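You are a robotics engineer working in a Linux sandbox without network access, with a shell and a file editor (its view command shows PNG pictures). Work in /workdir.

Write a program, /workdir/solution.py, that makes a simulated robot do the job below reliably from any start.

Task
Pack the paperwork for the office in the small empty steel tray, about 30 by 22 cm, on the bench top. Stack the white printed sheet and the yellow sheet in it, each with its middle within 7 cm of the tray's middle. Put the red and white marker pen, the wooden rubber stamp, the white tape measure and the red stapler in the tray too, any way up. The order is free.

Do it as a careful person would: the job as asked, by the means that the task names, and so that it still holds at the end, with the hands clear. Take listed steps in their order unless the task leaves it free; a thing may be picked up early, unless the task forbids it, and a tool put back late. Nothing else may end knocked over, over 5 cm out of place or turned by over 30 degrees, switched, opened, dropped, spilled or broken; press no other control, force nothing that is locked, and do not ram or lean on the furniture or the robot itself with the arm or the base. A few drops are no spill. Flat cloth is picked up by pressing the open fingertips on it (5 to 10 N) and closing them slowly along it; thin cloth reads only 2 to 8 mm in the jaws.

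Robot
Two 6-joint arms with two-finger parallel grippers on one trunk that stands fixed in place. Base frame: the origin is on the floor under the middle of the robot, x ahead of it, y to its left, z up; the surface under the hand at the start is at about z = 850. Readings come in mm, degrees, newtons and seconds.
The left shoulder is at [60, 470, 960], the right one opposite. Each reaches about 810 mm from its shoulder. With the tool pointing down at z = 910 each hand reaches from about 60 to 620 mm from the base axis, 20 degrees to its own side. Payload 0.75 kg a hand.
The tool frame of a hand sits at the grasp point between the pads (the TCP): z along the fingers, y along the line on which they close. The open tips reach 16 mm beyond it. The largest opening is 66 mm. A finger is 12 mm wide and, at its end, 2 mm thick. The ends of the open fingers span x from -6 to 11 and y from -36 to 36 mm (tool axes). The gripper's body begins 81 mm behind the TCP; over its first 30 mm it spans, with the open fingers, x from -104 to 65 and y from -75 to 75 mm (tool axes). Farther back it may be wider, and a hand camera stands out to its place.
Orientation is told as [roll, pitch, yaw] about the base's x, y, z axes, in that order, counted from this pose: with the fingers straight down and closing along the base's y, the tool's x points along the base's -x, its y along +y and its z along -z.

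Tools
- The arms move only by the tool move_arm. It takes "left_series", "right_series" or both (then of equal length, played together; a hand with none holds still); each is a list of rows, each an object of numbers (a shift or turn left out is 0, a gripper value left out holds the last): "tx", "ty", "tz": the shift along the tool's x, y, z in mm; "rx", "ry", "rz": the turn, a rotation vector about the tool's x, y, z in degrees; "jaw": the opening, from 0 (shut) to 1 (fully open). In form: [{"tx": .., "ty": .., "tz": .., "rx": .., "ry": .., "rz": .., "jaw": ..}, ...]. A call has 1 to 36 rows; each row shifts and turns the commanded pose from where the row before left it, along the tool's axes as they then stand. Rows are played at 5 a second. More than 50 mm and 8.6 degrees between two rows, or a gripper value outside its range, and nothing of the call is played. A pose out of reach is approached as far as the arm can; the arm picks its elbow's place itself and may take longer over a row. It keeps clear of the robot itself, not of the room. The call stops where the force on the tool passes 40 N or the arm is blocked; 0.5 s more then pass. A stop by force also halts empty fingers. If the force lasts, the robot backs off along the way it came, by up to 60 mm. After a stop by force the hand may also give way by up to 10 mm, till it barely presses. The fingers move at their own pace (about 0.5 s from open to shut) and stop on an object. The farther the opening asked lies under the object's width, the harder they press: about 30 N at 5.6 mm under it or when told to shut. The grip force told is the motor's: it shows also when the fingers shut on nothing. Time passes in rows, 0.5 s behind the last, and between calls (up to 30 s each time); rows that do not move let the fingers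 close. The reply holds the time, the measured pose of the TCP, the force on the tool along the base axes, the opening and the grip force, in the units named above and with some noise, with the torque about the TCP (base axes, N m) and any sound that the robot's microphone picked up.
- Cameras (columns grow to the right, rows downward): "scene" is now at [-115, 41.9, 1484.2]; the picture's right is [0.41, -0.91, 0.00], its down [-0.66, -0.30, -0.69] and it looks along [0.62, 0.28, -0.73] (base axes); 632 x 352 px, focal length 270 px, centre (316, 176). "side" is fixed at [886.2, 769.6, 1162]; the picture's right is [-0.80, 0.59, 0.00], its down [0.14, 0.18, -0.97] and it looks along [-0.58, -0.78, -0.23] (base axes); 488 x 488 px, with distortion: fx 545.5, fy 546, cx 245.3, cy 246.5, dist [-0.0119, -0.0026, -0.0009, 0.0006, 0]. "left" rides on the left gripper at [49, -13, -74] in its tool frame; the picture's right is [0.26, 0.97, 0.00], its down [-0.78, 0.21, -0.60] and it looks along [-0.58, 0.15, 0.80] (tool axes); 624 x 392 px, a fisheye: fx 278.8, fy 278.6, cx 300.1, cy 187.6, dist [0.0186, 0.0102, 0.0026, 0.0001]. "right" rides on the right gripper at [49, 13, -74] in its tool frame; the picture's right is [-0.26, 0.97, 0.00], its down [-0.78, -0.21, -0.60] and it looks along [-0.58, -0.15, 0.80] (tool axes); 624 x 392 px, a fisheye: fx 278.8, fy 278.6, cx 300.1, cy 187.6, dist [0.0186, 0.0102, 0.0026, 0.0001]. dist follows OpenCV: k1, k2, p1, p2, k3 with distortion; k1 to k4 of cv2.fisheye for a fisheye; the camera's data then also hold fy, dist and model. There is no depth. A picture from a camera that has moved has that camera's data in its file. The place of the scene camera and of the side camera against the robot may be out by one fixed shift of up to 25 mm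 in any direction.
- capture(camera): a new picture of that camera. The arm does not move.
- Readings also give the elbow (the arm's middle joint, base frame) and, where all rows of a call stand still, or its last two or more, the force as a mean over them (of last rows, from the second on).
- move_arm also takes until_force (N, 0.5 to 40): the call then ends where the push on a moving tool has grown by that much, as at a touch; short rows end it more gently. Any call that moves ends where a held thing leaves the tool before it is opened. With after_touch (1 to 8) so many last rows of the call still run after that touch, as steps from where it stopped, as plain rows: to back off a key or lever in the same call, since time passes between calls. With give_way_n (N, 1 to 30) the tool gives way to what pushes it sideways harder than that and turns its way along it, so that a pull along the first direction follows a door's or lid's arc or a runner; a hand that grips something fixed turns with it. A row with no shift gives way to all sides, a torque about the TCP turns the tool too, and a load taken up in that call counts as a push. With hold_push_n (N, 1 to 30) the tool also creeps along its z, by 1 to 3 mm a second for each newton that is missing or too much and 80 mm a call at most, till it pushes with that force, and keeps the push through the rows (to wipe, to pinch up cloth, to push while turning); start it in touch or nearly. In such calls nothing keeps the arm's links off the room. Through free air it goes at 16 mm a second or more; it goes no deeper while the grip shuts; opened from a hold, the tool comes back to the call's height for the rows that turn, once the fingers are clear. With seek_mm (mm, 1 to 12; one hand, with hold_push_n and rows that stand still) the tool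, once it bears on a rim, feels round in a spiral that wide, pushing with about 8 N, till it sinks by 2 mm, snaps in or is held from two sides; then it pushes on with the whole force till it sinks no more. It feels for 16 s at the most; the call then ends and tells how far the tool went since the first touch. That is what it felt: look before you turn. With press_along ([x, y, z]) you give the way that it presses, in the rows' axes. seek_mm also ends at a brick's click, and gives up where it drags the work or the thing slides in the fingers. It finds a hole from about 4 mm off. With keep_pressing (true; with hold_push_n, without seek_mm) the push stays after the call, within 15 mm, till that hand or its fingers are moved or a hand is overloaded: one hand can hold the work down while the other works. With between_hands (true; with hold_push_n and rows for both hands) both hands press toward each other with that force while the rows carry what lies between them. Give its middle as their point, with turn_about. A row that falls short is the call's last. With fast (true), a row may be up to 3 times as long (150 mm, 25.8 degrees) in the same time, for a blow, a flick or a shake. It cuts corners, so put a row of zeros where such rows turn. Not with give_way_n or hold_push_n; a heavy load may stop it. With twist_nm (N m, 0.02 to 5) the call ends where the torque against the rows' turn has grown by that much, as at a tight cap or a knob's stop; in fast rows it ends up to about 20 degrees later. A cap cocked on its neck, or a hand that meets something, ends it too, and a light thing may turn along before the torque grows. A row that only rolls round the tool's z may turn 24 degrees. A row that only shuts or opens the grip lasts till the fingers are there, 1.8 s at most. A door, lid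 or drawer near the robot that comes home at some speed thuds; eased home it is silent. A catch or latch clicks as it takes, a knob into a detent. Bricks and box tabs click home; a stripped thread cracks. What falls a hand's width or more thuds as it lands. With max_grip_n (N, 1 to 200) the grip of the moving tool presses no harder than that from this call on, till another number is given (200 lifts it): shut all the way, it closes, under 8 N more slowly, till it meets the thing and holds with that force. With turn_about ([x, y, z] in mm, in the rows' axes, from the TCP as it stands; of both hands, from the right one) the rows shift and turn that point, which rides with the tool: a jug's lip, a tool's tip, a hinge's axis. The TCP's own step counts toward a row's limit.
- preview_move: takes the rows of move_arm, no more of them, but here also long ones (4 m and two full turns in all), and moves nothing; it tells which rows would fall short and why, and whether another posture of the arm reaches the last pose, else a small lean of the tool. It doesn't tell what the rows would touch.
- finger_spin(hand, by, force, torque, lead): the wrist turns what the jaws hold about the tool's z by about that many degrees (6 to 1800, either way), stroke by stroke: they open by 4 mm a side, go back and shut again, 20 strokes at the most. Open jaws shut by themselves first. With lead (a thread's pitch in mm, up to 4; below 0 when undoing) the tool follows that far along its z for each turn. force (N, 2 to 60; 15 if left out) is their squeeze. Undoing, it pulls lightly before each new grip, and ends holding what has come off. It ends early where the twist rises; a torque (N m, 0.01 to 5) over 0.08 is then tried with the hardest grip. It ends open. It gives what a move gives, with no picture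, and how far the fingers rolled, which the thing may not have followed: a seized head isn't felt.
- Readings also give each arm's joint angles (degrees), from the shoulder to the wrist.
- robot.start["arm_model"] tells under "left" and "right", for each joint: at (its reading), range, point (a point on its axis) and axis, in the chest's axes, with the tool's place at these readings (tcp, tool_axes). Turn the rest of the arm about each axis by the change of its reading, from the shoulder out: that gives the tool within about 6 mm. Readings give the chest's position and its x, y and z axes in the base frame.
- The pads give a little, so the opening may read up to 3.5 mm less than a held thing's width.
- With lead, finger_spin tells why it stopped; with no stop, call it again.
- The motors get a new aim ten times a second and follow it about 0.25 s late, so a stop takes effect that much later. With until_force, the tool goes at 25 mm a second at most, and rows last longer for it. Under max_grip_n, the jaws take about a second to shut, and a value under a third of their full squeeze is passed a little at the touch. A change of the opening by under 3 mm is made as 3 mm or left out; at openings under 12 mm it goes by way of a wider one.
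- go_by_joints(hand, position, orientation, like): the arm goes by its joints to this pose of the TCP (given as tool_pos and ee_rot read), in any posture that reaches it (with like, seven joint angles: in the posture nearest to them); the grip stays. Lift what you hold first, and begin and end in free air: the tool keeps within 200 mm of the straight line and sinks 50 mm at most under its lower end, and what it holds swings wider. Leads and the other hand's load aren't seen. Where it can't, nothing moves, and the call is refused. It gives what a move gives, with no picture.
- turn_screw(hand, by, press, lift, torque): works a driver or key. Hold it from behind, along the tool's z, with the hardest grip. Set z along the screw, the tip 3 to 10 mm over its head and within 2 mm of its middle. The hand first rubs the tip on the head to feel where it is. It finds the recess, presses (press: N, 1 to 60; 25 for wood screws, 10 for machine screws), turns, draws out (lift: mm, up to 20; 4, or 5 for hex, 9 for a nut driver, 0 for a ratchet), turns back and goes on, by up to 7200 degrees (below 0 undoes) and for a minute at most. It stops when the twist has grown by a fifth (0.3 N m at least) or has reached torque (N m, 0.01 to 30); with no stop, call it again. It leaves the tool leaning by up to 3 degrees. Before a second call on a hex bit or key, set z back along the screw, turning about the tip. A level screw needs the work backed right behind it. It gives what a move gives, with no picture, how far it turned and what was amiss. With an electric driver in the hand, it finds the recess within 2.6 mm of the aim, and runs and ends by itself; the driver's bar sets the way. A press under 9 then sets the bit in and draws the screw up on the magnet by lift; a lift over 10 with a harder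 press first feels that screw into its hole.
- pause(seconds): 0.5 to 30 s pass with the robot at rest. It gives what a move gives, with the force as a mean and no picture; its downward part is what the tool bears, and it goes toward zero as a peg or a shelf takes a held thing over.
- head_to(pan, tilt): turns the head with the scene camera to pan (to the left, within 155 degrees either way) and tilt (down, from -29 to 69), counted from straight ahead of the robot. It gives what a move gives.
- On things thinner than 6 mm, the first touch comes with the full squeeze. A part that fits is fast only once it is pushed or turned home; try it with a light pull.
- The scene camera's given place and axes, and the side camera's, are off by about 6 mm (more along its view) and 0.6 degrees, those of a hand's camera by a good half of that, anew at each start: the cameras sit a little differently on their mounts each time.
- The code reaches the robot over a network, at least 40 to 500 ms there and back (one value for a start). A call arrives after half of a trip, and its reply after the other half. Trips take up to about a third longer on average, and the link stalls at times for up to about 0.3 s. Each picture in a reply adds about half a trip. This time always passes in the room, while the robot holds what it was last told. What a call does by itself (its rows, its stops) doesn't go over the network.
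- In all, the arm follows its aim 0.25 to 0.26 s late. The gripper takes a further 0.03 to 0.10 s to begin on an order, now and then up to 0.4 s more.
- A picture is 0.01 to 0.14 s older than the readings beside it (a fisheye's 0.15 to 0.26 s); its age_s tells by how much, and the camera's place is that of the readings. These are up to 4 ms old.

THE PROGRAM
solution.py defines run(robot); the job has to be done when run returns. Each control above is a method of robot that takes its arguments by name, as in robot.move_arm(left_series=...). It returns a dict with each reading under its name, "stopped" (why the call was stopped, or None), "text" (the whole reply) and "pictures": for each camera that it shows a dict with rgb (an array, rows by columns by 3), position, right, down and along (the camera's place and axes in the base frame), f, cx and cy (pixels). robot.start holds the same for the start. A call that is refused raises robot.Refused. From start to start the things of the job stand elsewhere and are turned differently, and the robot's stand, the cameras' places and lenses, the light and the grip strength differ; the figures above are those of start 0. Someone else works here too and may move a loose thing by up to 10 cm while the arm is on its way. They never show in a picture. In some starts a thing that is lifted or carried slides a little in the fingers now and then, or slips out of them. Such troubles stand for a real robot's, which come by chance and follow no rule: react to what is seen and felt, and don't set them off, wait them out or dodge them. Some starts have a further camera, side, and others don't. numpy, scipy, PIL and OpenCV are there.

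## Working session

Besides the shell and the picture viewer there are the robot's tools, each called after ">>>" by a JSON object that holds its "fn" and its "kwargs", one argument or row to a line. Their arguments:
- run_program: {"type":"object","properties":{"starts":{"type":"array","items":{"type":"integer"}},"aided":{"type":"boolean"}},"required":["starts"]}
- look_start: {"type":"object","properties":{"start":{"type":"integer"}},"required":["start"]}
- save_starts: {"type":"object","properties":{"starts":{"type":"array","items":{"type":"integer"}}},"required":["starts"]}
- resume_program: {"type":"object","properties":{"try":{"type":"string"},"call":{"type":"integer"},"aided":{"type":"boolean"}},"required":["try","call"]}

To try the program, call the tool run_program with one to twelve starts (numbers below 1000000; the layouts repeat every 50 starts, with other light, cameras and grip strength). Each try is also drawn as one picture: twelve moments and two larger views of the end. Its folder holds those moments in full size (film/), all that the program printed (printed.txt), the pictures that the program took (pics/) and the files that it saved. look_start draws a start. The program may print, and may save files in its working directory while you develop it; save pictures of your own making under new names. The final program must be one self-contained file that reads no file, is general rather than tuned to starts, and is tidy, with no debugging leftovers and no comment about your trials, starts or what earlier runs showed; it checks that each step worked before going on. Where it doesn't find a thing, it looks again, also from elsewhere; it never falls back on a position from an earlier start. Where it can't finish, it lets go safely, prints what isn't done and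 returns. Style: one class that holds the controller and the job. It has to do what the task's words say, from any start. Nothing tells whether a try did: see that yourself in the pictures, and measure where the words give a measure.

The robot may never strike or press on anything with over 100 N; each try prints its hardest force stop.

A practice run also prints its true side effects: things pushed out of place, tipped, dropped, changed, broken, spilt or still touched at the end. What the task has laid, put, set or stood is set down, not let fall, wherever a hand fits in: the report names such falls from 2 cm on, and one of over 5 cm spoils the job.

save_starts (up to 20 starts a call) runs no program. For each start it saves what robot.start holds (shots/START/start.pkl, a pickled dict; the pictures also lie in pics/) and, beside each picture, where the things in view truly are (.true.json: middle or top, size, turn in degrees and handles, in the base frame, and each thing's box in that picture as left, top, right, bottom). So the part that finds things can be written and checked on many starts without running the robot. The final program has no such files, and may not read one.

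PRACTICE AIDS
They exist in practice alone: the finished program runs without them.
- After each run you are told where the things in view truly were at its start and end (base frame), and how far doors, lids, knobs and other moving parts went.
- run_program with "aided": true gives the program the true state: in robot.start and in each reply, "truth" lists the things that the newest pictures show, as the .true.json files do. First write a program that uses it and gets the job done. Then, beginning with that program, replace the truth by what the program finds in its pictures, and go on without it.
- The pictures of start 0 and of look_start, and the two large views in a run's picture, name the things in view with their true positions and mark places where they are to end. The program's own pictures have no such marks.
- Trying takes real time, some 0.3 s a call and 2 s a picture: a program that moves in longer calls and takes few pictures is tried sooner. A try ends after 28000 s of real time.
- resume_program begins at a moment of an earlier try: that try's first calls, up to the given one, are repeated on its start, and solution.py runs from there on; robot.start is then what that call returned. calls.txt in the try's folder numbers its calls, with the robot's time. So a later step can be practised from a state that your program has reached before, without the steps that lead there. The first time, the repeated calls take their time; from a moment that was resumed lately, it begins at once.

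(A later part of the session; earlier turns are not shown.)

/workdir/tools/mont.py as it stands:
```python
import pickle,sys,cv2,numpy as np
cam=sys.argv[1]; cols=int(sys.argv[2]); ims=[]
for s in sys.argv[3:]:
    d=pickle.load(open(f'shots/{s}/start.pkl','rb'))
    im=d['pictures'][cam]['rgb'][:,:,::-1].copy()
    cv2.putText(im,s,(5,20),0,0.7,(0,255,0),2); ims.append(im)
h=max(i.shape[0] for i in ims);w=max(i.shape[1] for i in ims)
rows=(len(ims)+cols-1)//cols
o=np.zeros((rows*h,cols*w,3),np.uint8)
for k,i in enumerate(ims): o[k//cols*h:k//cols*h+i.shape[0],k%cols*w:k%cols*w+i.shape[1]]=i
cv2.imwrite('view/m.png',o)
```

View /workdir/view/m.png

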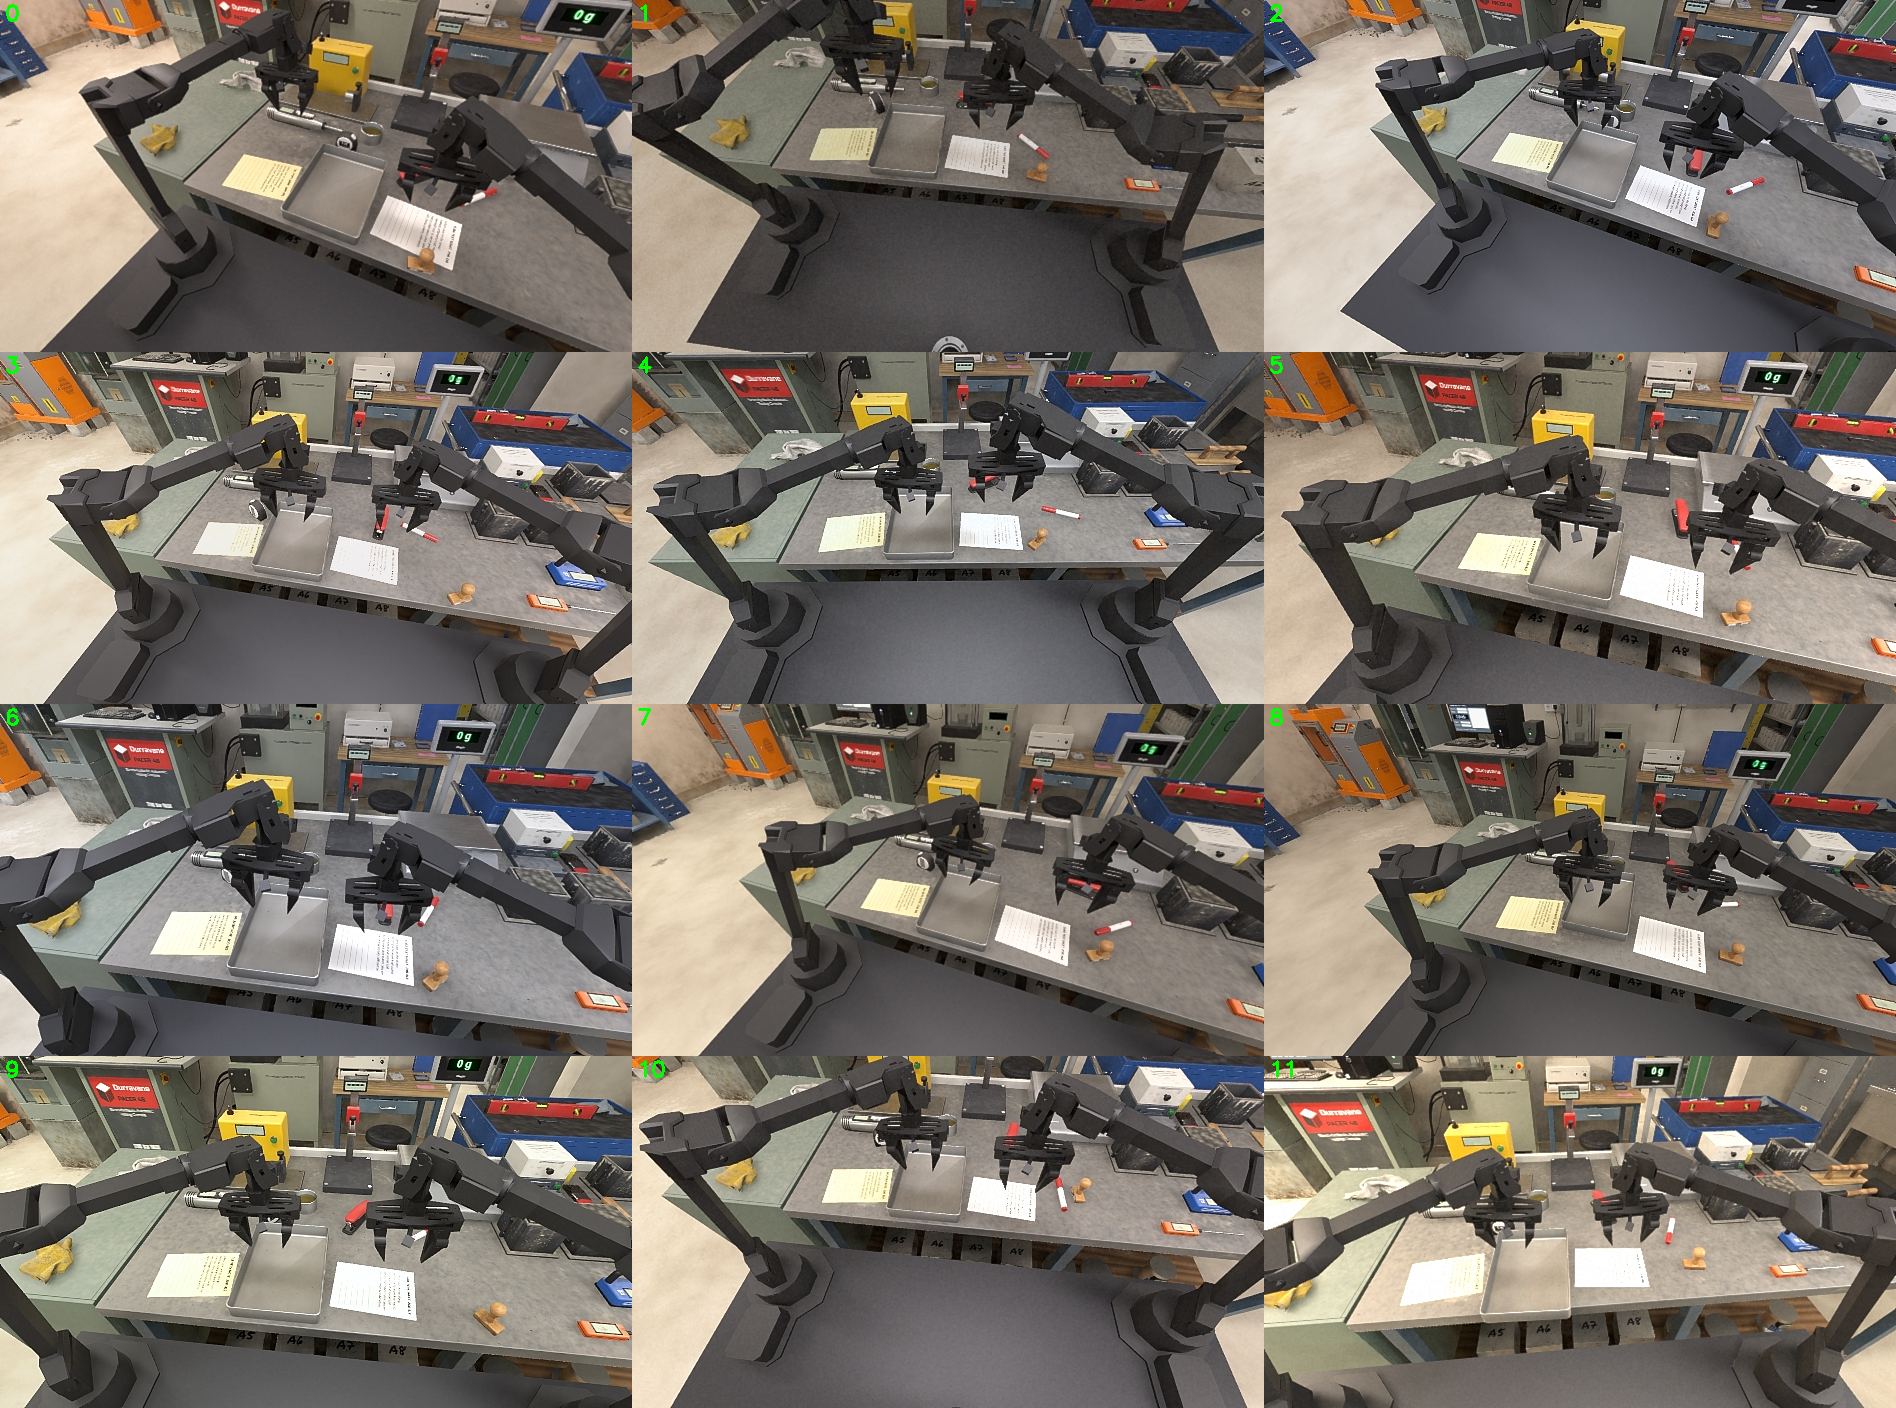

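```bash
cd /workdir; python3 tools/mont.py right 3 0 1 2 3 4 5 6 7 8; cp view/m.png view/m1.png; python3 tools/mont.py side 3 0 1 2 3 4 5; cp view/m.png view/m2.png; python3 tools/mont.py left 3 0 1 2 3 4 5 6 7 8
```

```text
(no output)
```

View /workdir/view/m1.png

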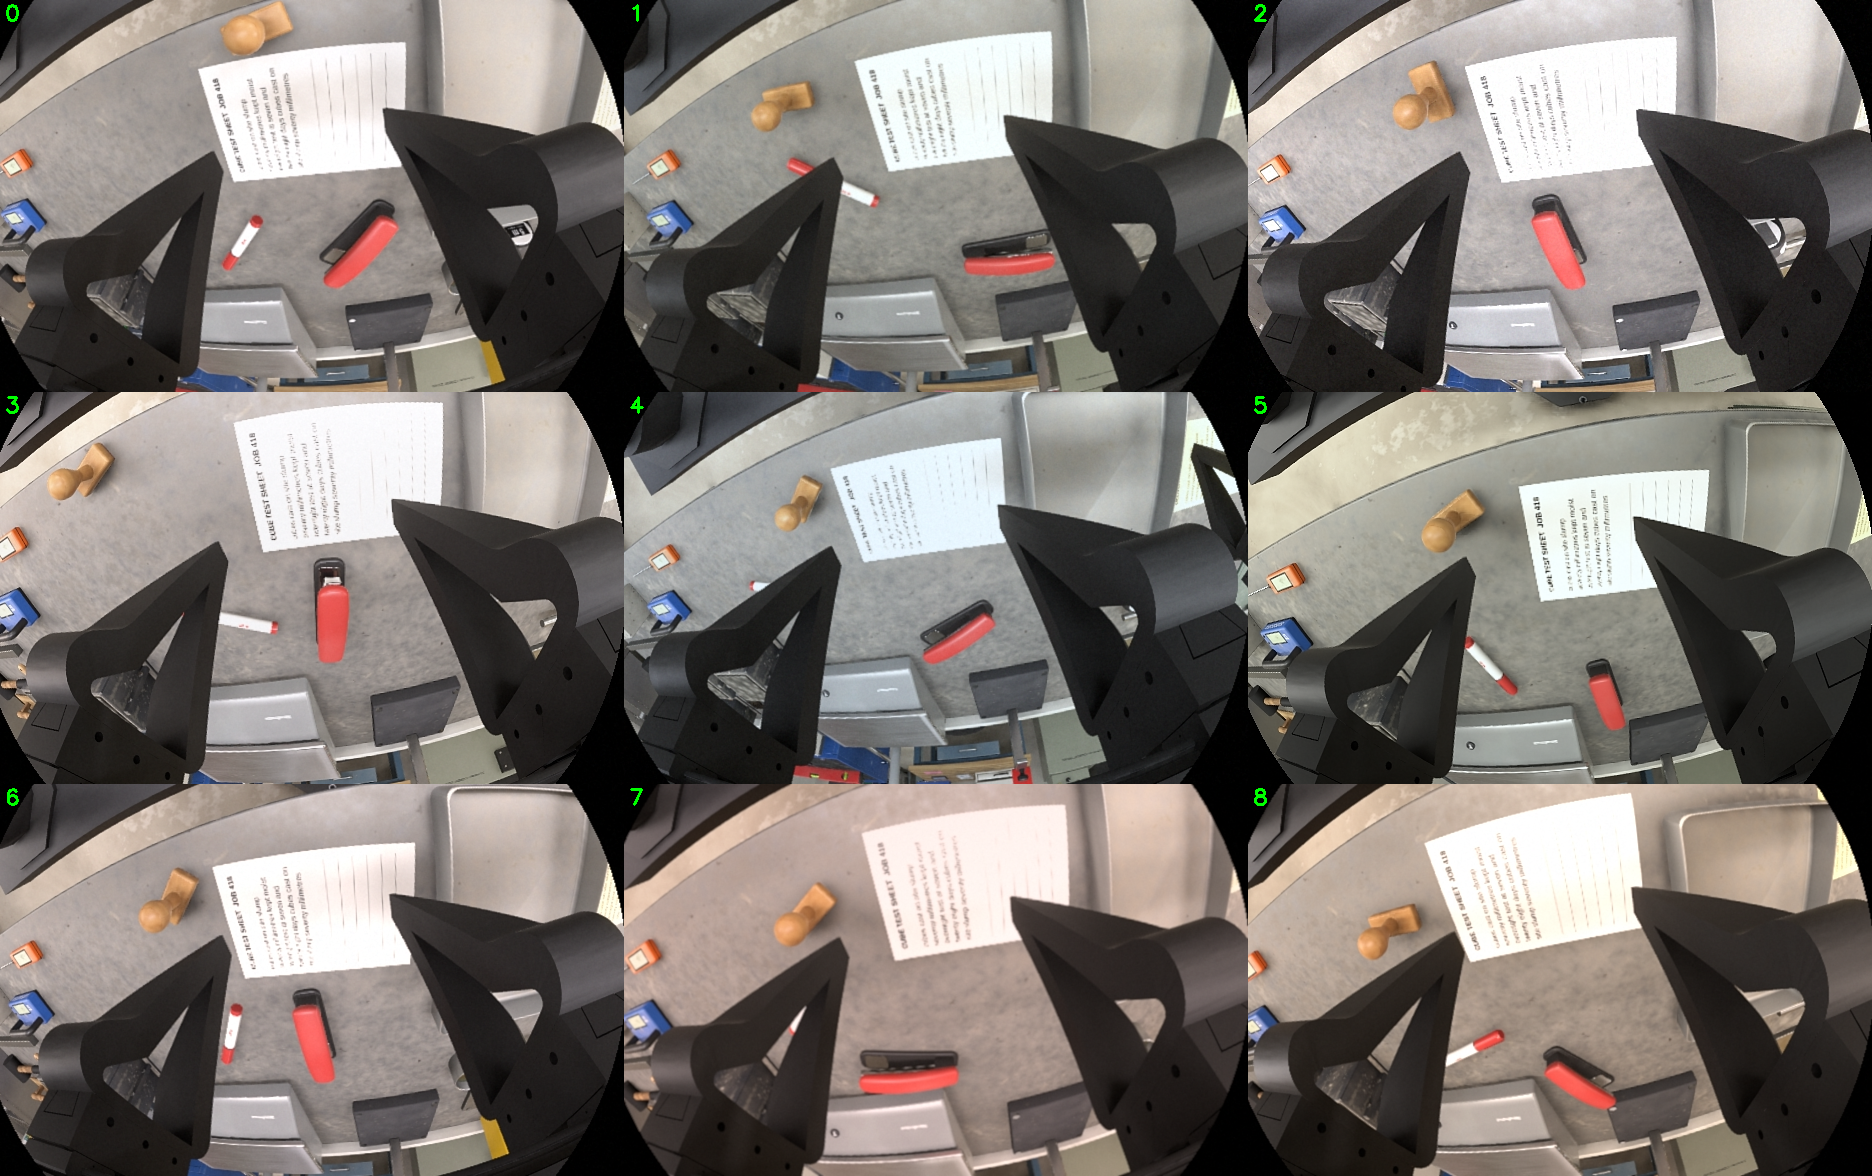

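View /workdir/view/m2.png

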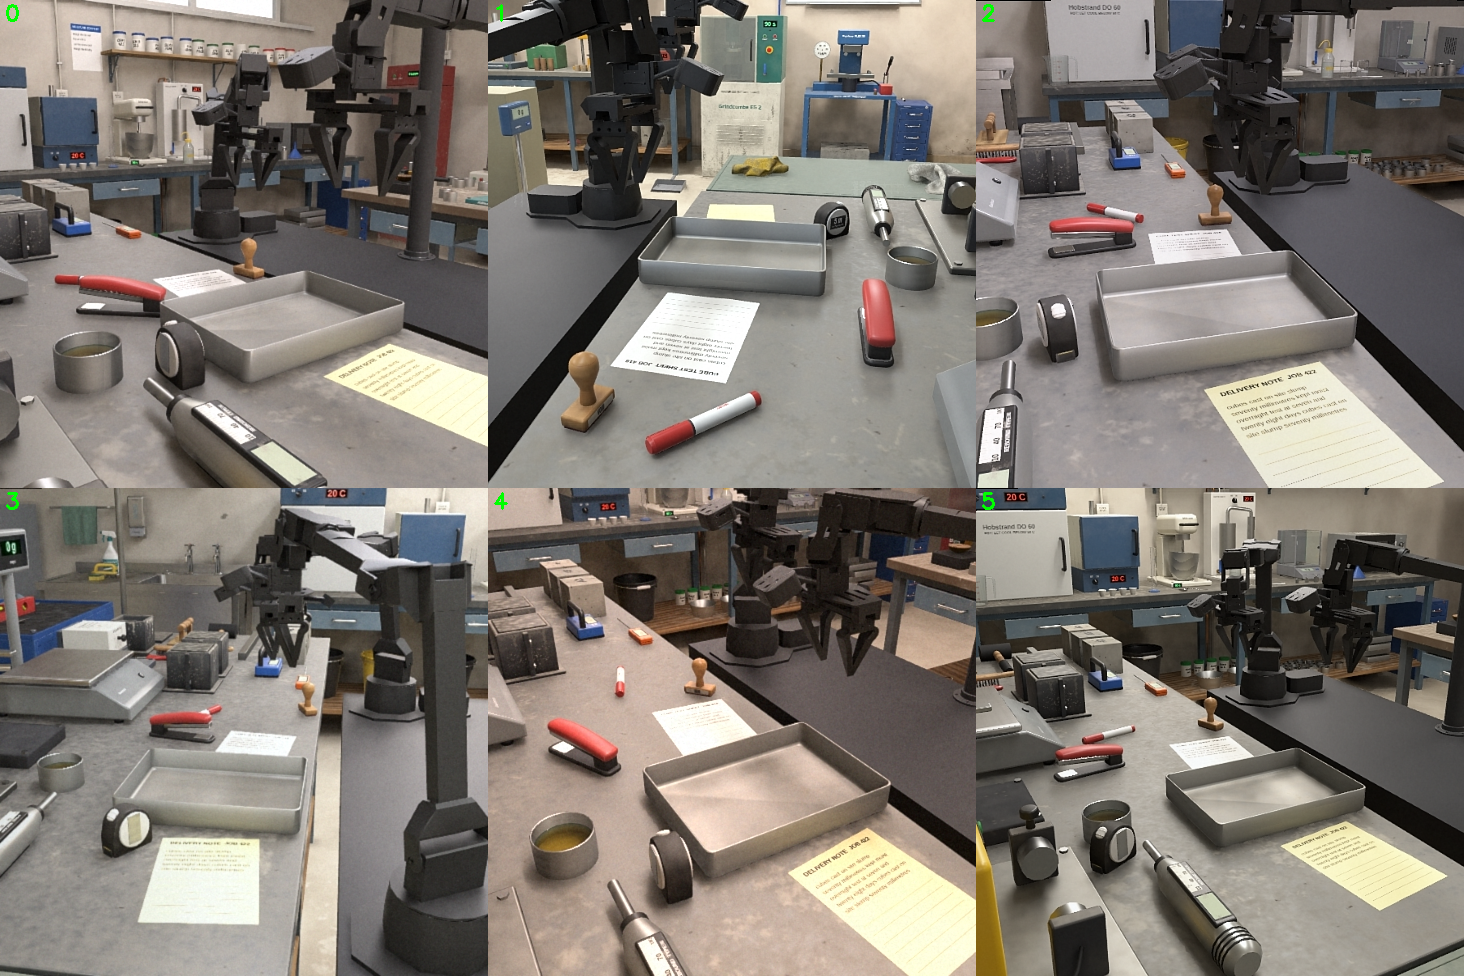

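```bash
cd /workdir; cat > tools/lib.py <<'E'
import json,glob,pickle,cv2,numpy as np
from scipy.spatial.transform import Rotation as Rot
from scipy.optimize import least_squares
np.set_printoptions(precision=1,suppress=True,linewidth=160)
def load(s):
    th={}
    for f in glob.glob(f'/workdir/shots/{s}/pics/*.true.json'):
        for t in json.load(open(f))['things']: th[t['name']]=t
    return pickle.load(open(f'/workdir/shots/{s}/start.pkl','rb')),th
def loadpic(path):
    p=json.load(open(path[:-4]+'.json')); p['rgb']=cv2.imread(path)[:,:,::-1].copy(); return p
class Cam:
    def __init__(s,p):
        s.rgb=p['rgb'];s.pos=np.array(p['position'],float)
        R=np.array([p['right'],p['down'],p['along']],float).T
        s.R=Rot.from_matrix(R).as_matrix()
        s.f=np.array([p['f'],p.get('fy',p['f'])]);s.c=np.array([p['cx'],p['cy']]);s.model=p.get('model');s.k=p.get('dist')
    def proj(s,P,R=None,pos=None):
        R=s.R if R is None else R; pos=s.pos if pos is None else pos
        q=(np.asarray(P,float)-pos)@R
        if s.model=='fisheye':
            r=np.hypot(q[...,0],q[...,1])+1e-9;t=np.arctan2(r,q[...,2]);k=s.k;t2=t*t
            d=t*(1+t2*(k[0]+t2*(k[1]+t2*(k[2]+t2*k[3]))))
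            return q[...,:2]*(d/r)[...,None]*s.f+s.c
        return q[...,:2]/q[...,2:]*s.f+s.c
    def top(s,x0,x1,y0,y1,z=850,res=1.0):
        X,Y=np.meshgrid(np.arange(x1,x0,-res),np.arange(y1,y0,-res),indexing='ij')
        uv=s.proj(np.stack([X,Y,np.full_like(X,z)],-1)).astype(np.float32)
        return cv2.remap(s.rgb,uv[...,0],uv[...,1],cv2.INTER_CUBIC)
def mont(ims,cols,path='/workdir/view/m.png',rgb=True):
    h=max(i.shape[0] for i in ims);w=max(i.shape[1] for i in ims)
    rows=(len(ims)+cols-1)//cols
    o=np.zeros((rows*h,cols*w,3),np.uint8)
    for k,i in enumerate(ims):
        if i.ndim==2: i=np.dstack([i]*3)
        o[k//cols*h:k//cols*h+i.shape[0],k%cols*w:k%cols*w+i.shape[1]]=i
    cv2.imwrite(path,o[:,:,::-1] if rgb else o)
def boxpts(t):
    c=np.array(t['centre']);sz=np.array(t['size'])/2
    R=Rot.from_euler('z',t['yaw'],degrees=True).as_matrix()
    return np.array([c+R@(sz*[a,b,z]) for z in(-1,1) for a,b in((1,1),(1,-1),(-1,-1),(-1,1))])
E
cat > tools/calib.py <<'E'
import sys; sys.path.insert(0,'/workdir/tools')
from lib import *
# camera pose from the boxes in the truth files
for cam in ['scene','right','left']:
  for s in range(20):
    d,th=load(s); c=Cam(d['pictures'][cam]); H,W=c.rgb.shape[:2]
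    ts=[t for t in json.load(open(f'shots/{s}/pics/000_{cam}.true.json'))['things'] if 'corners' in t or 'size' in t]
    def res(x):
        R=Rot.from_rotvec(np.radians(x[3:])).as_matrix()@c.R; o=[]
        for t in ts:
            if 'corners' not in t and t['name']!='sample tray': continue
            P=np.array(t['corners']) if 'corners' in t else boxpts(t)
            uv=c.proj(P,R,c.pos+x[:3]); b=np.r_[uv.min(0),uv.max(0)]
            for k in range(4):
                if 0<t['box'][k]<(W,H)[k%2]-1: o.append(b[k]-t['box'][k])
        return np.r_[o,x[:3]/30,x[3:]/(1 if cam=='scene' else 8)]
    r=least_squares(res,np.zeros(6)); print(cam,s,r.x,res(np.zeros(6))[:-6],np.abs(r.fun[:-6]).max().round(1))
E
python3 tools/calib.py
cat > /tmp/a.py <<'E'
import sys; sys.path.insert(0,'/workdir/tools')
from lib import *
ims=[]
for s in [0,5,8,11]:
    d,th=load(s); c=Cam(d['pictures']['scene']); im=c.top(100,1000,-650,750,res=1.5)
    for t in th.values():
        if 'corners' in t: P=np.array(t['corners'])
        elif 'size' in t: P=boxpts(t)[:4]
        else: continue
        cv2.polylines(im,[np.round(np.c_[750-P[:,1],1000-P[:,0]]/1.5).astype(np.int32)],True,(0,255,0),1)
    ims.append(im)
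mont(ims,2)
E
python3 /tmp/a.py
```

```text
scene 0 [-6.1  8.9 -9.7 -0.3 -0.6 -0.6] [-0.6 -0.  -1.   0.6 -1.   0.3  1.2  1.8  2.   0.6  0.9  0.1] 1.3
scene 1 [-6.6  6.9 13.  -0.1 -0.4  0.2] [-2.5 -2.8 -1.1 -2.6 -4.2 -3.4 -1.9 -1.1 -4.8 -2.4 -2.8 -1.6] 0.8
scene 2 [-22.3   8.2  -3.    0.2  -0.5  -0.3] [-4.1  2.7 -3.3  3.4 -6.   0.5 -2.8  5.1 -4.3  1.  -3.3  2.2] 1.6
scene 3 [-14.5 -16.    2.4  -0.6  -0.4  -0.3] [7.3 1.7 8.1 2.8 5.8 0.7 6.6 4.7 5.7 2.5 6.2 2.4] 1.3
scene 4 [-4.6  9.9 -3.9  0.2  0.3 -0.1] [-2.9  2.5 -3.7  2.8 -4.4  3.2 -3.3  3.2 -3.4  2.1 -2.4  2.3] 0.8
scene 5 [-14.9   3.9  -5.8  -0.5  -0.6   0.2] [ 0.2  1.   0.1  1.5 -1.8  1.4  0.5  4.7 -0.3  2.8 -0.5  2.9] 1.7
scene 6 [ 5.2  0.5 -4.5 -0.9 -0.8 -0.5] [ 6.  -3.7  4.8 -5.2  6.3 -3.4  5.3 -3.7 10.  -2.9  6.7 -3.6] 1.1
scene 7 [ -2.6   5.7 -14.2   0.1  -0.3  -0.3] [-2.   1.9 -2.8  0.9 -1.5  1.6 -1.1  2.7  0.7  0.8 -0.2  1.4] 1.2
scene 8 [-14.8  11.8  -3.6   0.3  -1.    0.2] [-5.3 -0.8 -6.4 -1.2 -5.9 -3.5 -4.3  0.5 -5.4 -0.6 -5.  -1.1] 1.8
scene 9 [-13.1   9.6  -7.7  -0.5  -0.3  -0.2] [-1.7  3.2 -1.   3.8 -2.3  2.9 -0.8  6.1 -0.7  3.8 -1.4  4.1] 1.4
scene 10 [-19.2  17.1   0.1   0.1   0.   -0.2] [-5.4  3.4 -4.7  4.6 -7.7  2.7 -4.3  5.6 -6.8  4.  -5.8  3.4] 0.9
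scene 11 [-8.3 16.5 -4.5 -0.7 -0.4 -0.5] [-1.5  0.6 -1.1  1.3 -2.9  0.9 -2.   2.6 -0.2  0.6 -0.3  1.3] 0.9
scene 12 [-7.9  9.6  1.9 -0.2 -0.6 -0.4] [-1.2 -1.3 -0.4 -1.  -2.3 -2.8 -0.8 -0.2 -0.6 -1.4 -0.6 -1.5] 1.1
scene 13 [-15.4  -7.9   8.    0.1  -0.4   0.4] [ 1.5  0.   2.1  0.2  0.2 -1.1  2.5  2.8 -1.5  0.2 -0.2  1.7] 1.1
scene 14 [ 7.1  4.6 -7.  -0.3 -0.1 -0.8] [ 1.3 -0.5  0.5 -0.8  2.6 -0.9  2.9 -0.8  4.9 -0.6  3.3 -2.5] 0.7
scene 15 [-19.7  -1.1  -3.5   0.    0.2  -0.4] [ 1.3  7.1  2.8  8.  -0.4  5.5  1.7  9.6 -0.5  6.4  0.3  6.8] 0.9
scene 16 [ 0.6  6.5 -3.  -0.5 -0.1 -0.2] [ 0.6  0.2  0.2 -0.8  0.3  0.   1.   1.   2.4 -0.   1.  -0.4] 1.1
scene 17 [ 4.  -0.3 -8.3 -0.2  0.2 -0.2] [1.2 1.9 0.  1.  1.9 1.8 1.2 1.3 3.6 2.  2.2 0.5] 0.5
scene 18 [-11.3   3.8   3.1   0.2   0.1   0.1] [-1.6  2.4 -1.6  3.  -4.   1.7 -1.6  4.  -4.9  2.3 -2.9  2.8] 0.6
scene 19 [-13.4   9.5  -2.   -0.3  -0.   -0.6] [-0.6  3.5 -0.1  4.8 -2.7  2.8  0.   5.2 -1.1  2.9 -0.1  3.1] 0.9
right 0 [50.4 -0.2 23.5  0.   7.8  0.4] [  2.6   6.8 -14.5  12.5  19.3   5.    1.3   2.2   3.1] 15.7
right 1 [-108.3   -5.6  -93.8   -1.5  -29.5    0.6] [ -1.4  20.7 -22.3   9.   20.3  72.6  -7.8 -10.8   5.8] 24.4
right 2 [-33.1  -6.1 -45.7  -2.5 -12.8   4.6] [  0.6  16.3 -22.    8.8  18.4  13.7 -14.8 -39.2   3.8] 16.8
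right 3 [-113.1    5.1  -70.3   -0.4  -22.2    3. ] [  5.8 -15.2  -5.9  40.6   2.4   9.6 -41.8  -8.1] 19.2
right 4 [-142.   -18.8 -118.5    0.2  -33.5    5. ] [  7.   14.1  -1.2  13.1  10.4 -34.6  77.6  25.   -3. ] 27.2
right 5 [ -8.9 -21.9 -23.4   3.4  -1.4   4.2] [ -3.8 -10.5  -4.1 -17.5  20.4 -11.2   7.3 -25.5 -15.6] 10.0
right 6 [54.9 -6.8 27.6 -1.  10.5  0. ] [-12.6   1.6 -24.6   5.1   8.   -2.7  -9.4  -4.8  -0.6] 13.9
right 7 [220.5  -6.  -44.    3.9  45.6   2.3] [  0.2  -7.4 -10.4 -20.4  38.4  -8.2   8.6 -38.1  -7. ] 16.5
right 8 [-27.4   5.8 -18.    2.1  -5.   -0.5] [ 15.   -3.    1.9 -11.3  21.9  -9.1   0.4  30.4   3. ] 19.1
right 9 [-107.7   -6.8  -88.     0.6  -24.3   -0.4] [  0.3   3.3 -16.8  -0.1  14.8  60.    3.7   6.6 -13.1] 31.0
right 10 [-20.7  21.1  -4.4  -1.3  -2.3  -5.2] [ -6.3  -8.4  -2.5 -10.4   8.   34.5  -2.   13.   -7.8   4.2  10.7] 20.8
right 11 [-87.8  -5.4 -66.8  -0.9 -23.9   1.9] [  2.   11.2 -16.5  10.5  27.4  64.2   2.4  -6.7  -6. ] 29.9
right 12 [-40.   20.  -62.6  -8.1 -16.1   1. ] [ -6.5  20.8 -17.8  10.4   0.2  11.3 -35.8 -54.9  31.3] 36.1
right 13 [-85.6   9.4 -46.2  -0.3 -13.2   2.4] [  3.7  -7.4  -3.4 -11.8  12.9 -31.2  -1.9  28.8 -16.4] 18.1
right 14 [-119.7   25.2 -110.6   -7.   -33.8    0.5] [  5.   10.3 -18.6   5.3  24.   80.5  -9.2 -46.9  -7.1] 34.7
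right 15 [-48.   -1.  -30.8   1.9  -6.7   2.4] [  6.6 -12.1   4.4 -12.9  11.7 -10.5  -8.6  27.  -11.7] 11.1
right 16 [-16.5  23.5 -15.7  -2.1  -3.8  -2.8] [  2.4   3.1  -4.8   2.5  13.9 -15.8  -0.6   0.1  12.   10.4] 9.9Traceback (most recent call last):
  File "/workdir/tools/calib.py", line 17, in <module>
    r=least_squares(res,np.zeros(6)); print(cam,s,r.x,res(np.zeros(6))[:-6],np.abs(r.fun[:-6]).max().round(1))
    return func(*args, **kwargs)
    vector_fun = VectorFunction(
        fun_wrapped,
    ...<6 lines>...
        workers=workers
    )
    self._update_fun()
    ~~~~~~~~~~~~~~~~^^
    self.f = self.fun_wrapped(xp_copy(self.x))
             ~~~~~~~~~~~~~~~~^^^^^^^^^^^^^^^^^
    return np.atleast_1d(self.fun(x))
                         ~~~~~~~~^^^
    return self.f(x, *self.args, **self.kwargs)
           ~~~~~~^^^^^^^^^^^^^^^^^^^^^^^^^^^^^^
  File "/workdir/tools/calib.py", line 15, in res
    if 0<t['box'][k]<(W,H)[k%2]-1: o.append(b[k]-t['box'][k])
         ~^^^^^^^
KeyError: 'box'
```

View /workdir/view/m.png

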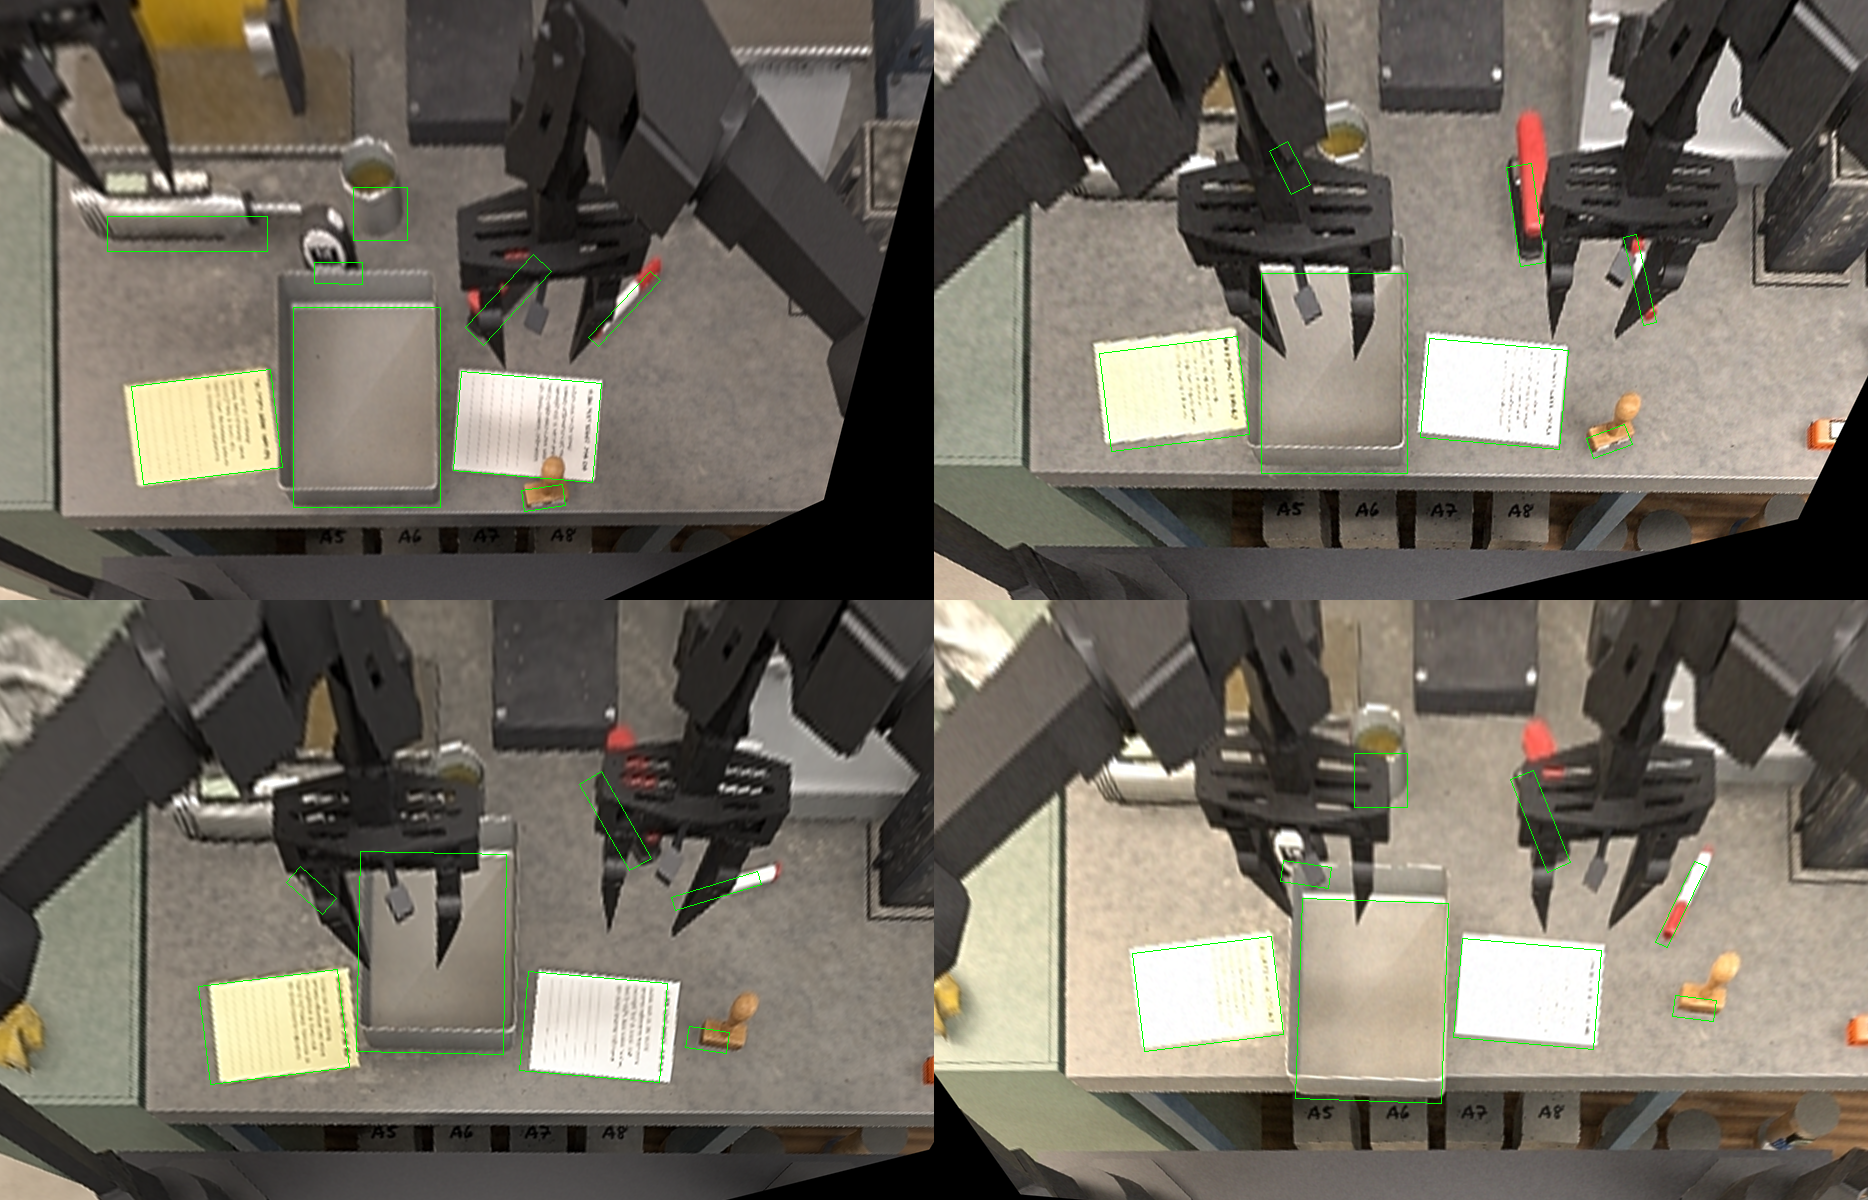

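```bash
cd /workdir; cat > tools/base.py <<'E'
import numpy as np, cv2, json, pickle
from scipy.spatial.transform import Rotation as Rot
np.set_printoptions(precision=1,suppress=True,linewidth=200)
DOWN=np.diag([-1.,1,-1])
def rpy(r,p,y): return Rot.from_euler('xyz',[r,p,y],degrees=True).as_matrix()@DOWN
class B:
    def __init__(s,robot):
        s.r=robot;s.s=robot.start;s.cmd={h:s.pose(h) for h in('left','right')};s.truth={}
        s.upd(robot.start)
    def upd(s,o):
        if 'left_tool_pos' in o: s.s=o
        t=o.get('truth') or []
        if isinstance(t,dict): t=t['things']
        for x in t: s.truth[x['name']]=x
        return o
    def pose(s,h): return np.array(s.s[h+'_tool_pos'],float),rpy(*s.s[h+'_ee_rot'])
    def log(s,h,tag=''):
        o=s.s
        print(tag,h,'t',o['t'],'cmd',s.cmd[h][0],'err',np.array(o[h+'_tool_pos'])-s.cmd[h][0],'rot',o[h+'_ee_rot'],'F',o[h+'_contact_force'],'w',o[h+'_width'],o[h+'_grip_force'],o['stopped'],list(o.get('pictures',{})))
    def rows(s,h,p,R,step=30,rstep=8,jaw=None,n=None):
        p0,R0=s.cmd[h];p=np.array(p,float);R=R0 if R is None else R
        rv=Rot.from_matrix(R0.T@R).as_rotvec()
        n=n or int(max(1,np.ceil(np.linalg.norm(p-p0)/step),np.ceil(np.degrees(np.linalg.norm(rv))/rstep)))
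        out=[];Rc=R0
        for i in range(n):
            d=Rc.T@(p-p0)/n;r=np.degrees(rv)/n
            row=dict(zip(('tx','ty','tz','rx','ry','rz'),map(float,np.r_[d,r])))
            if jaw is not None: row['jaw']=jaw
            out.append(row);Rc=Rc@Rot.from_rotvec(rv/n).as_matrix()
        s.cmd[h]=(p,R);return out
    def go(s,h,p,R=None,step=30,rstep=8,jaw=None,n=None,tag='go',**k):
        s.play(h,s.rows(h,p,R,step,rstep,jaw,n),tag,**k)
    def play(s,h,rows,tag='play',**k):
        s.upd(s.r.move_arm(**{h+'_series':rows},**k));s.log(h,tag)
    def cap(s,*cams):
        for c in cams: o=s.upd(s.r.capture(camera=c))
        return o
E
cat > /tmp/e.py <<'E'
def run(robot):
    b=B(robot);h='right'
    print([m for m in dir(robot) if m[0]!='_'])
    b.play(h,[{}]);print(b.s['text']);print({k:v for k,v in b.s.items() if k not in('pictures','text','truth')})
    b.play(h,[{}]);b.play(h,[{}])
    c=np.array(b.truth['cube test sheet']['centre'])
    b.go(h,c+[0,0,100],rpy(0,0,-5));b.play(h,[{}]*3)
    o=b.cap('right','side');print({k:v for k,v in o.items() if k not in('pictures','truth')})
    b.go(h,c+[0,0,45]);b.play(h,[{}]*3)
    for z in range(40,-5,-4):
        b.play(h,b.rows(h,c+[0,0,z],None)+[{}]*3)
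        if abs(b.s['right_contact_force'][2])>10: break
    b.cap('right','side')
    b.play(h,[{}]*8,hold_push_n=7);print(b.s['text'])
    b.play(h,[{'jaw':j} for j in np.linspace(.95,0,20)],hold_push_n=7);print(b.s['text'])
    b.cap('right','side');print(b.truth['cube test sheet'])
    b.play(h,[{'tz':-10}]*4)
    b.cap('right','side');print(b.truth['cube test sheet'])
    b.play(h,[{'tz':-20}]*5)
    b.cap('right','side','scene');print(b.truth['cube test sheet'])
    b.play(h,[{'tz':20}]*6)
    b.play(h,[{'jaw':j} for j in np.linspace(.1,1,10)])
    b.play(h,[{'tz':-20}]*6)
    b.cap('right','side','scene');print(b.truth['cube test sheet'])
E
cat tools/base.py /tmp/e.py > solution.py
```

```text
(no output)
```

>>> {"fn": "run_program", "kwargs": {
  "starts": [1],
  "aided": true
}}

```text
start 1: the program ran to its end; ended at 38 s after 38 calls; force stops 0; side effects: none; picture: runs/002_start1/film.png
truly, at the start (base frame, mm): cube test sheet middle [360.0, -40.0, 850.0], its own corners [[443.0, 58.0, 850.0], [295.0, 71.0, 850.0], [277.0, -138.0, 850.0], [425.0, -151.0, 850.0]], 100% lying open; sample tray middle [390.0, 200.0, 872.0], turned 0.0 degrees; delivery note middle [360.0, 440.0, 850.0], its own corners [[421.0, 553.0, 850.0], [274.0, 535.0, 850.0], [299.0, 327.0, 850.0], [446.0, 345.0, 850.0]], 100% lying open; marker pen middle [416.0, -230.0, 859.0], turned -136.0 degrees; rubber stamp middle [287.0, -229.0, 889.0], turned 79.0 degrees; stapler middle [607.0, -15.0, 866.0], turned -90.0 degrees; tape measure middle [552.0, 370.0, 883.0], turned 42.0 degrees; stapler arm middle [607.0, -17.0, 891.0], turned to -0.0 degrees (shut 0.0, open 9.0)
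truly, at the end (base frame, mm): cube test sheet middle [357.0, -56.0, 852.0], its own corners [[441.0, 30.0, 850.0], [293.0, 43.0, 850.0], [271.0, -141.0, 850.0], [418.0, -160.0, 850.0]], 93% lying open; sample tray middle [390.0, 200.0, 872.0], turned 0.0 degrees; delivery note middle [360.0, 440.0, 850.0], its own corners [[421.0, 553.0, 850.0], [274.0, 535.0, 850.0], [299.0, 327.0, 850.0], [446.0, 345.0, 850.0]], 100% lying open; marker pen middle [416.0, -230.0, 859.0], turned -136.0 degrees; rubber stamp middle [287.0, -229.0, 889.0], turned 79.0 degrees; stapler middle [607.0, -15.0, 866.0], turned -90.0 degrees; tape measure middle [552.0, 370.0, 883.0], turned 42.0 degrees; stapler arm middle [607.0, -17.0, 891.0], turned to -0.0 degrees (shut 0.0, open 9.0); mould oil pot middle [680.0, 180.0, 872.0], turned -90.0 degrees
truly, parts that move: stapler arm turns from 0 (shut) to 9 (open) degrees: -0 at the start, -0 to -0 on the way, -0 at the end
 66.1
left_grip_force: 0.0
left_joint angles: [48.9, -1.4, 0.0, 72.7, 0.2, 109.2, 48.9]
left_elbow: [93.8, 430.1, 1261.0]
right_tool_pos: [361.5, -32.7, 868.2]
right_ee_rot: [2.1, -0.9, -4.9]
right_contact_force: [0.9, 1.9, 12.4]
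right_mean force: [3.47, 6.67, 11.22]
right_wrist_torque: [0.17, 0.02, 0.03]
right_width: 1.8
right_grip_force: 22.7
right_joint angles: [55.3, 39.3, 0.0, 67.5, 0.3, 71.0, 60.0]
right_elbow: [193.9, -276.0, 1154.0]
right joints allow a turn about the tool's z of: [110.0, -230.0]
chest position: [0.0, -0.0, 959.8]
chest axes: [[1.0, 0.0, 0.0001], [0.0, 1.0, -0.0001], [-0.0001, 0.0001, 1.0]]
head pan, tilt: [6.0, 58.3]
{'name': 'cube test sheet', 'centre': [359.0, -49.0, 854.0], 'corners': [[440.0, 32.0, 859.0], [294.0, 44.0, 850.0], [275.0, -130.0, 861.0], [421.0, -149.0, 850.0]], 'top_z': 867.0, 'own_corners': [[440.0, 32.0, 859.0], [294.0, 44.0, 850.0], [275.0, -130.0, 861.0], [421.0, -149.0, 850.0]], 'lies_open': 0.88}
play right t 29.5 cmd [360. -40. 854.] err [-4.  -1.  25.2] rot [-1.1, 0.8, -4.8] F [-6.4, -9.0, -7.2] w 1.8 23.1 None []
{'name': 'cube test sheet', 'centre': [352.0, -57.0, 855.0], 'corners': [[436.0, 22.0, 850.0], [288.0, 33.0, 850.0], [264.0, -133.0, 850.0], [409.0, -160.0, 851.0]], 'top_z': 879.0, 'own_corners': [[436.0, 22.0, 850.0], [288.0, 33.0, 850.0], [264.0, -133.0, 850.0], [409.0, -160.0, 851.0]], 'lies_open': 0.87}
play right t 31.2 cmd [360. -40. 854.] err [ -1.4   0.4 120.3] rot [-1.5, 1.1, -4.9] F [-3.9, -5.5, -9.2] w 1.8 22.7 None []
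{'name': 'cube test sheet', 'centre': [355.0, -49.0, 930.0], 'corners': [[438.0, 13.0, 918.0], [291.0, 19.0, 905.0], [271.0, -88.0, 877.0], [416.0, -116.0, 871.0]], 'top_z': 974.0, 'own_corners': [[438.0, 13.0, 918.0], [291.0, 19.0, 905.0], [271.0, -88.0, 877.0], [416.0, -116.0, 871.0]], 'lies_open': 0.59}
play right t 33.3 cmd [360. -40. 854.] err [-0.1  2.7 25.7] rot [0.7, -0.2, -4.9] F [2.7, 5.8, 4.8] w 1.8 23.2 None []
play right t 36.2 cmd [360. -40. 854.] err [-0.3  2.3 23.4] rot [0.7, -0.2, -4.9] F [3.5, 5.9, 4.9] w 66.1 0.0 None []
play right t 38.0 cmd [360. -40. 854.] err [ -1.2   0.8 123.6] rot [-1.1, 0.8, -4.8] F [-5.6, -7.6, -10.2] w 66.1 0.1 None []
{'name': 'cube test sheet', 'centre': [357.0, -56.0, 852.0], 'corners': [[441.0, 30.0, 850.0], [293.0, 43.0, 850.0], [271.0, -141.0, 850.0], [418.0, -160.0, 850.0]], 'top_z': 867.0, 'own_corners': [[441.0, 30.0, 850.0], [293.0, 43.0, 850.0], [271.0, -141.0, 850.0], [418.0, -160.0, 850.0]], 'lies_open': 0.93}
```

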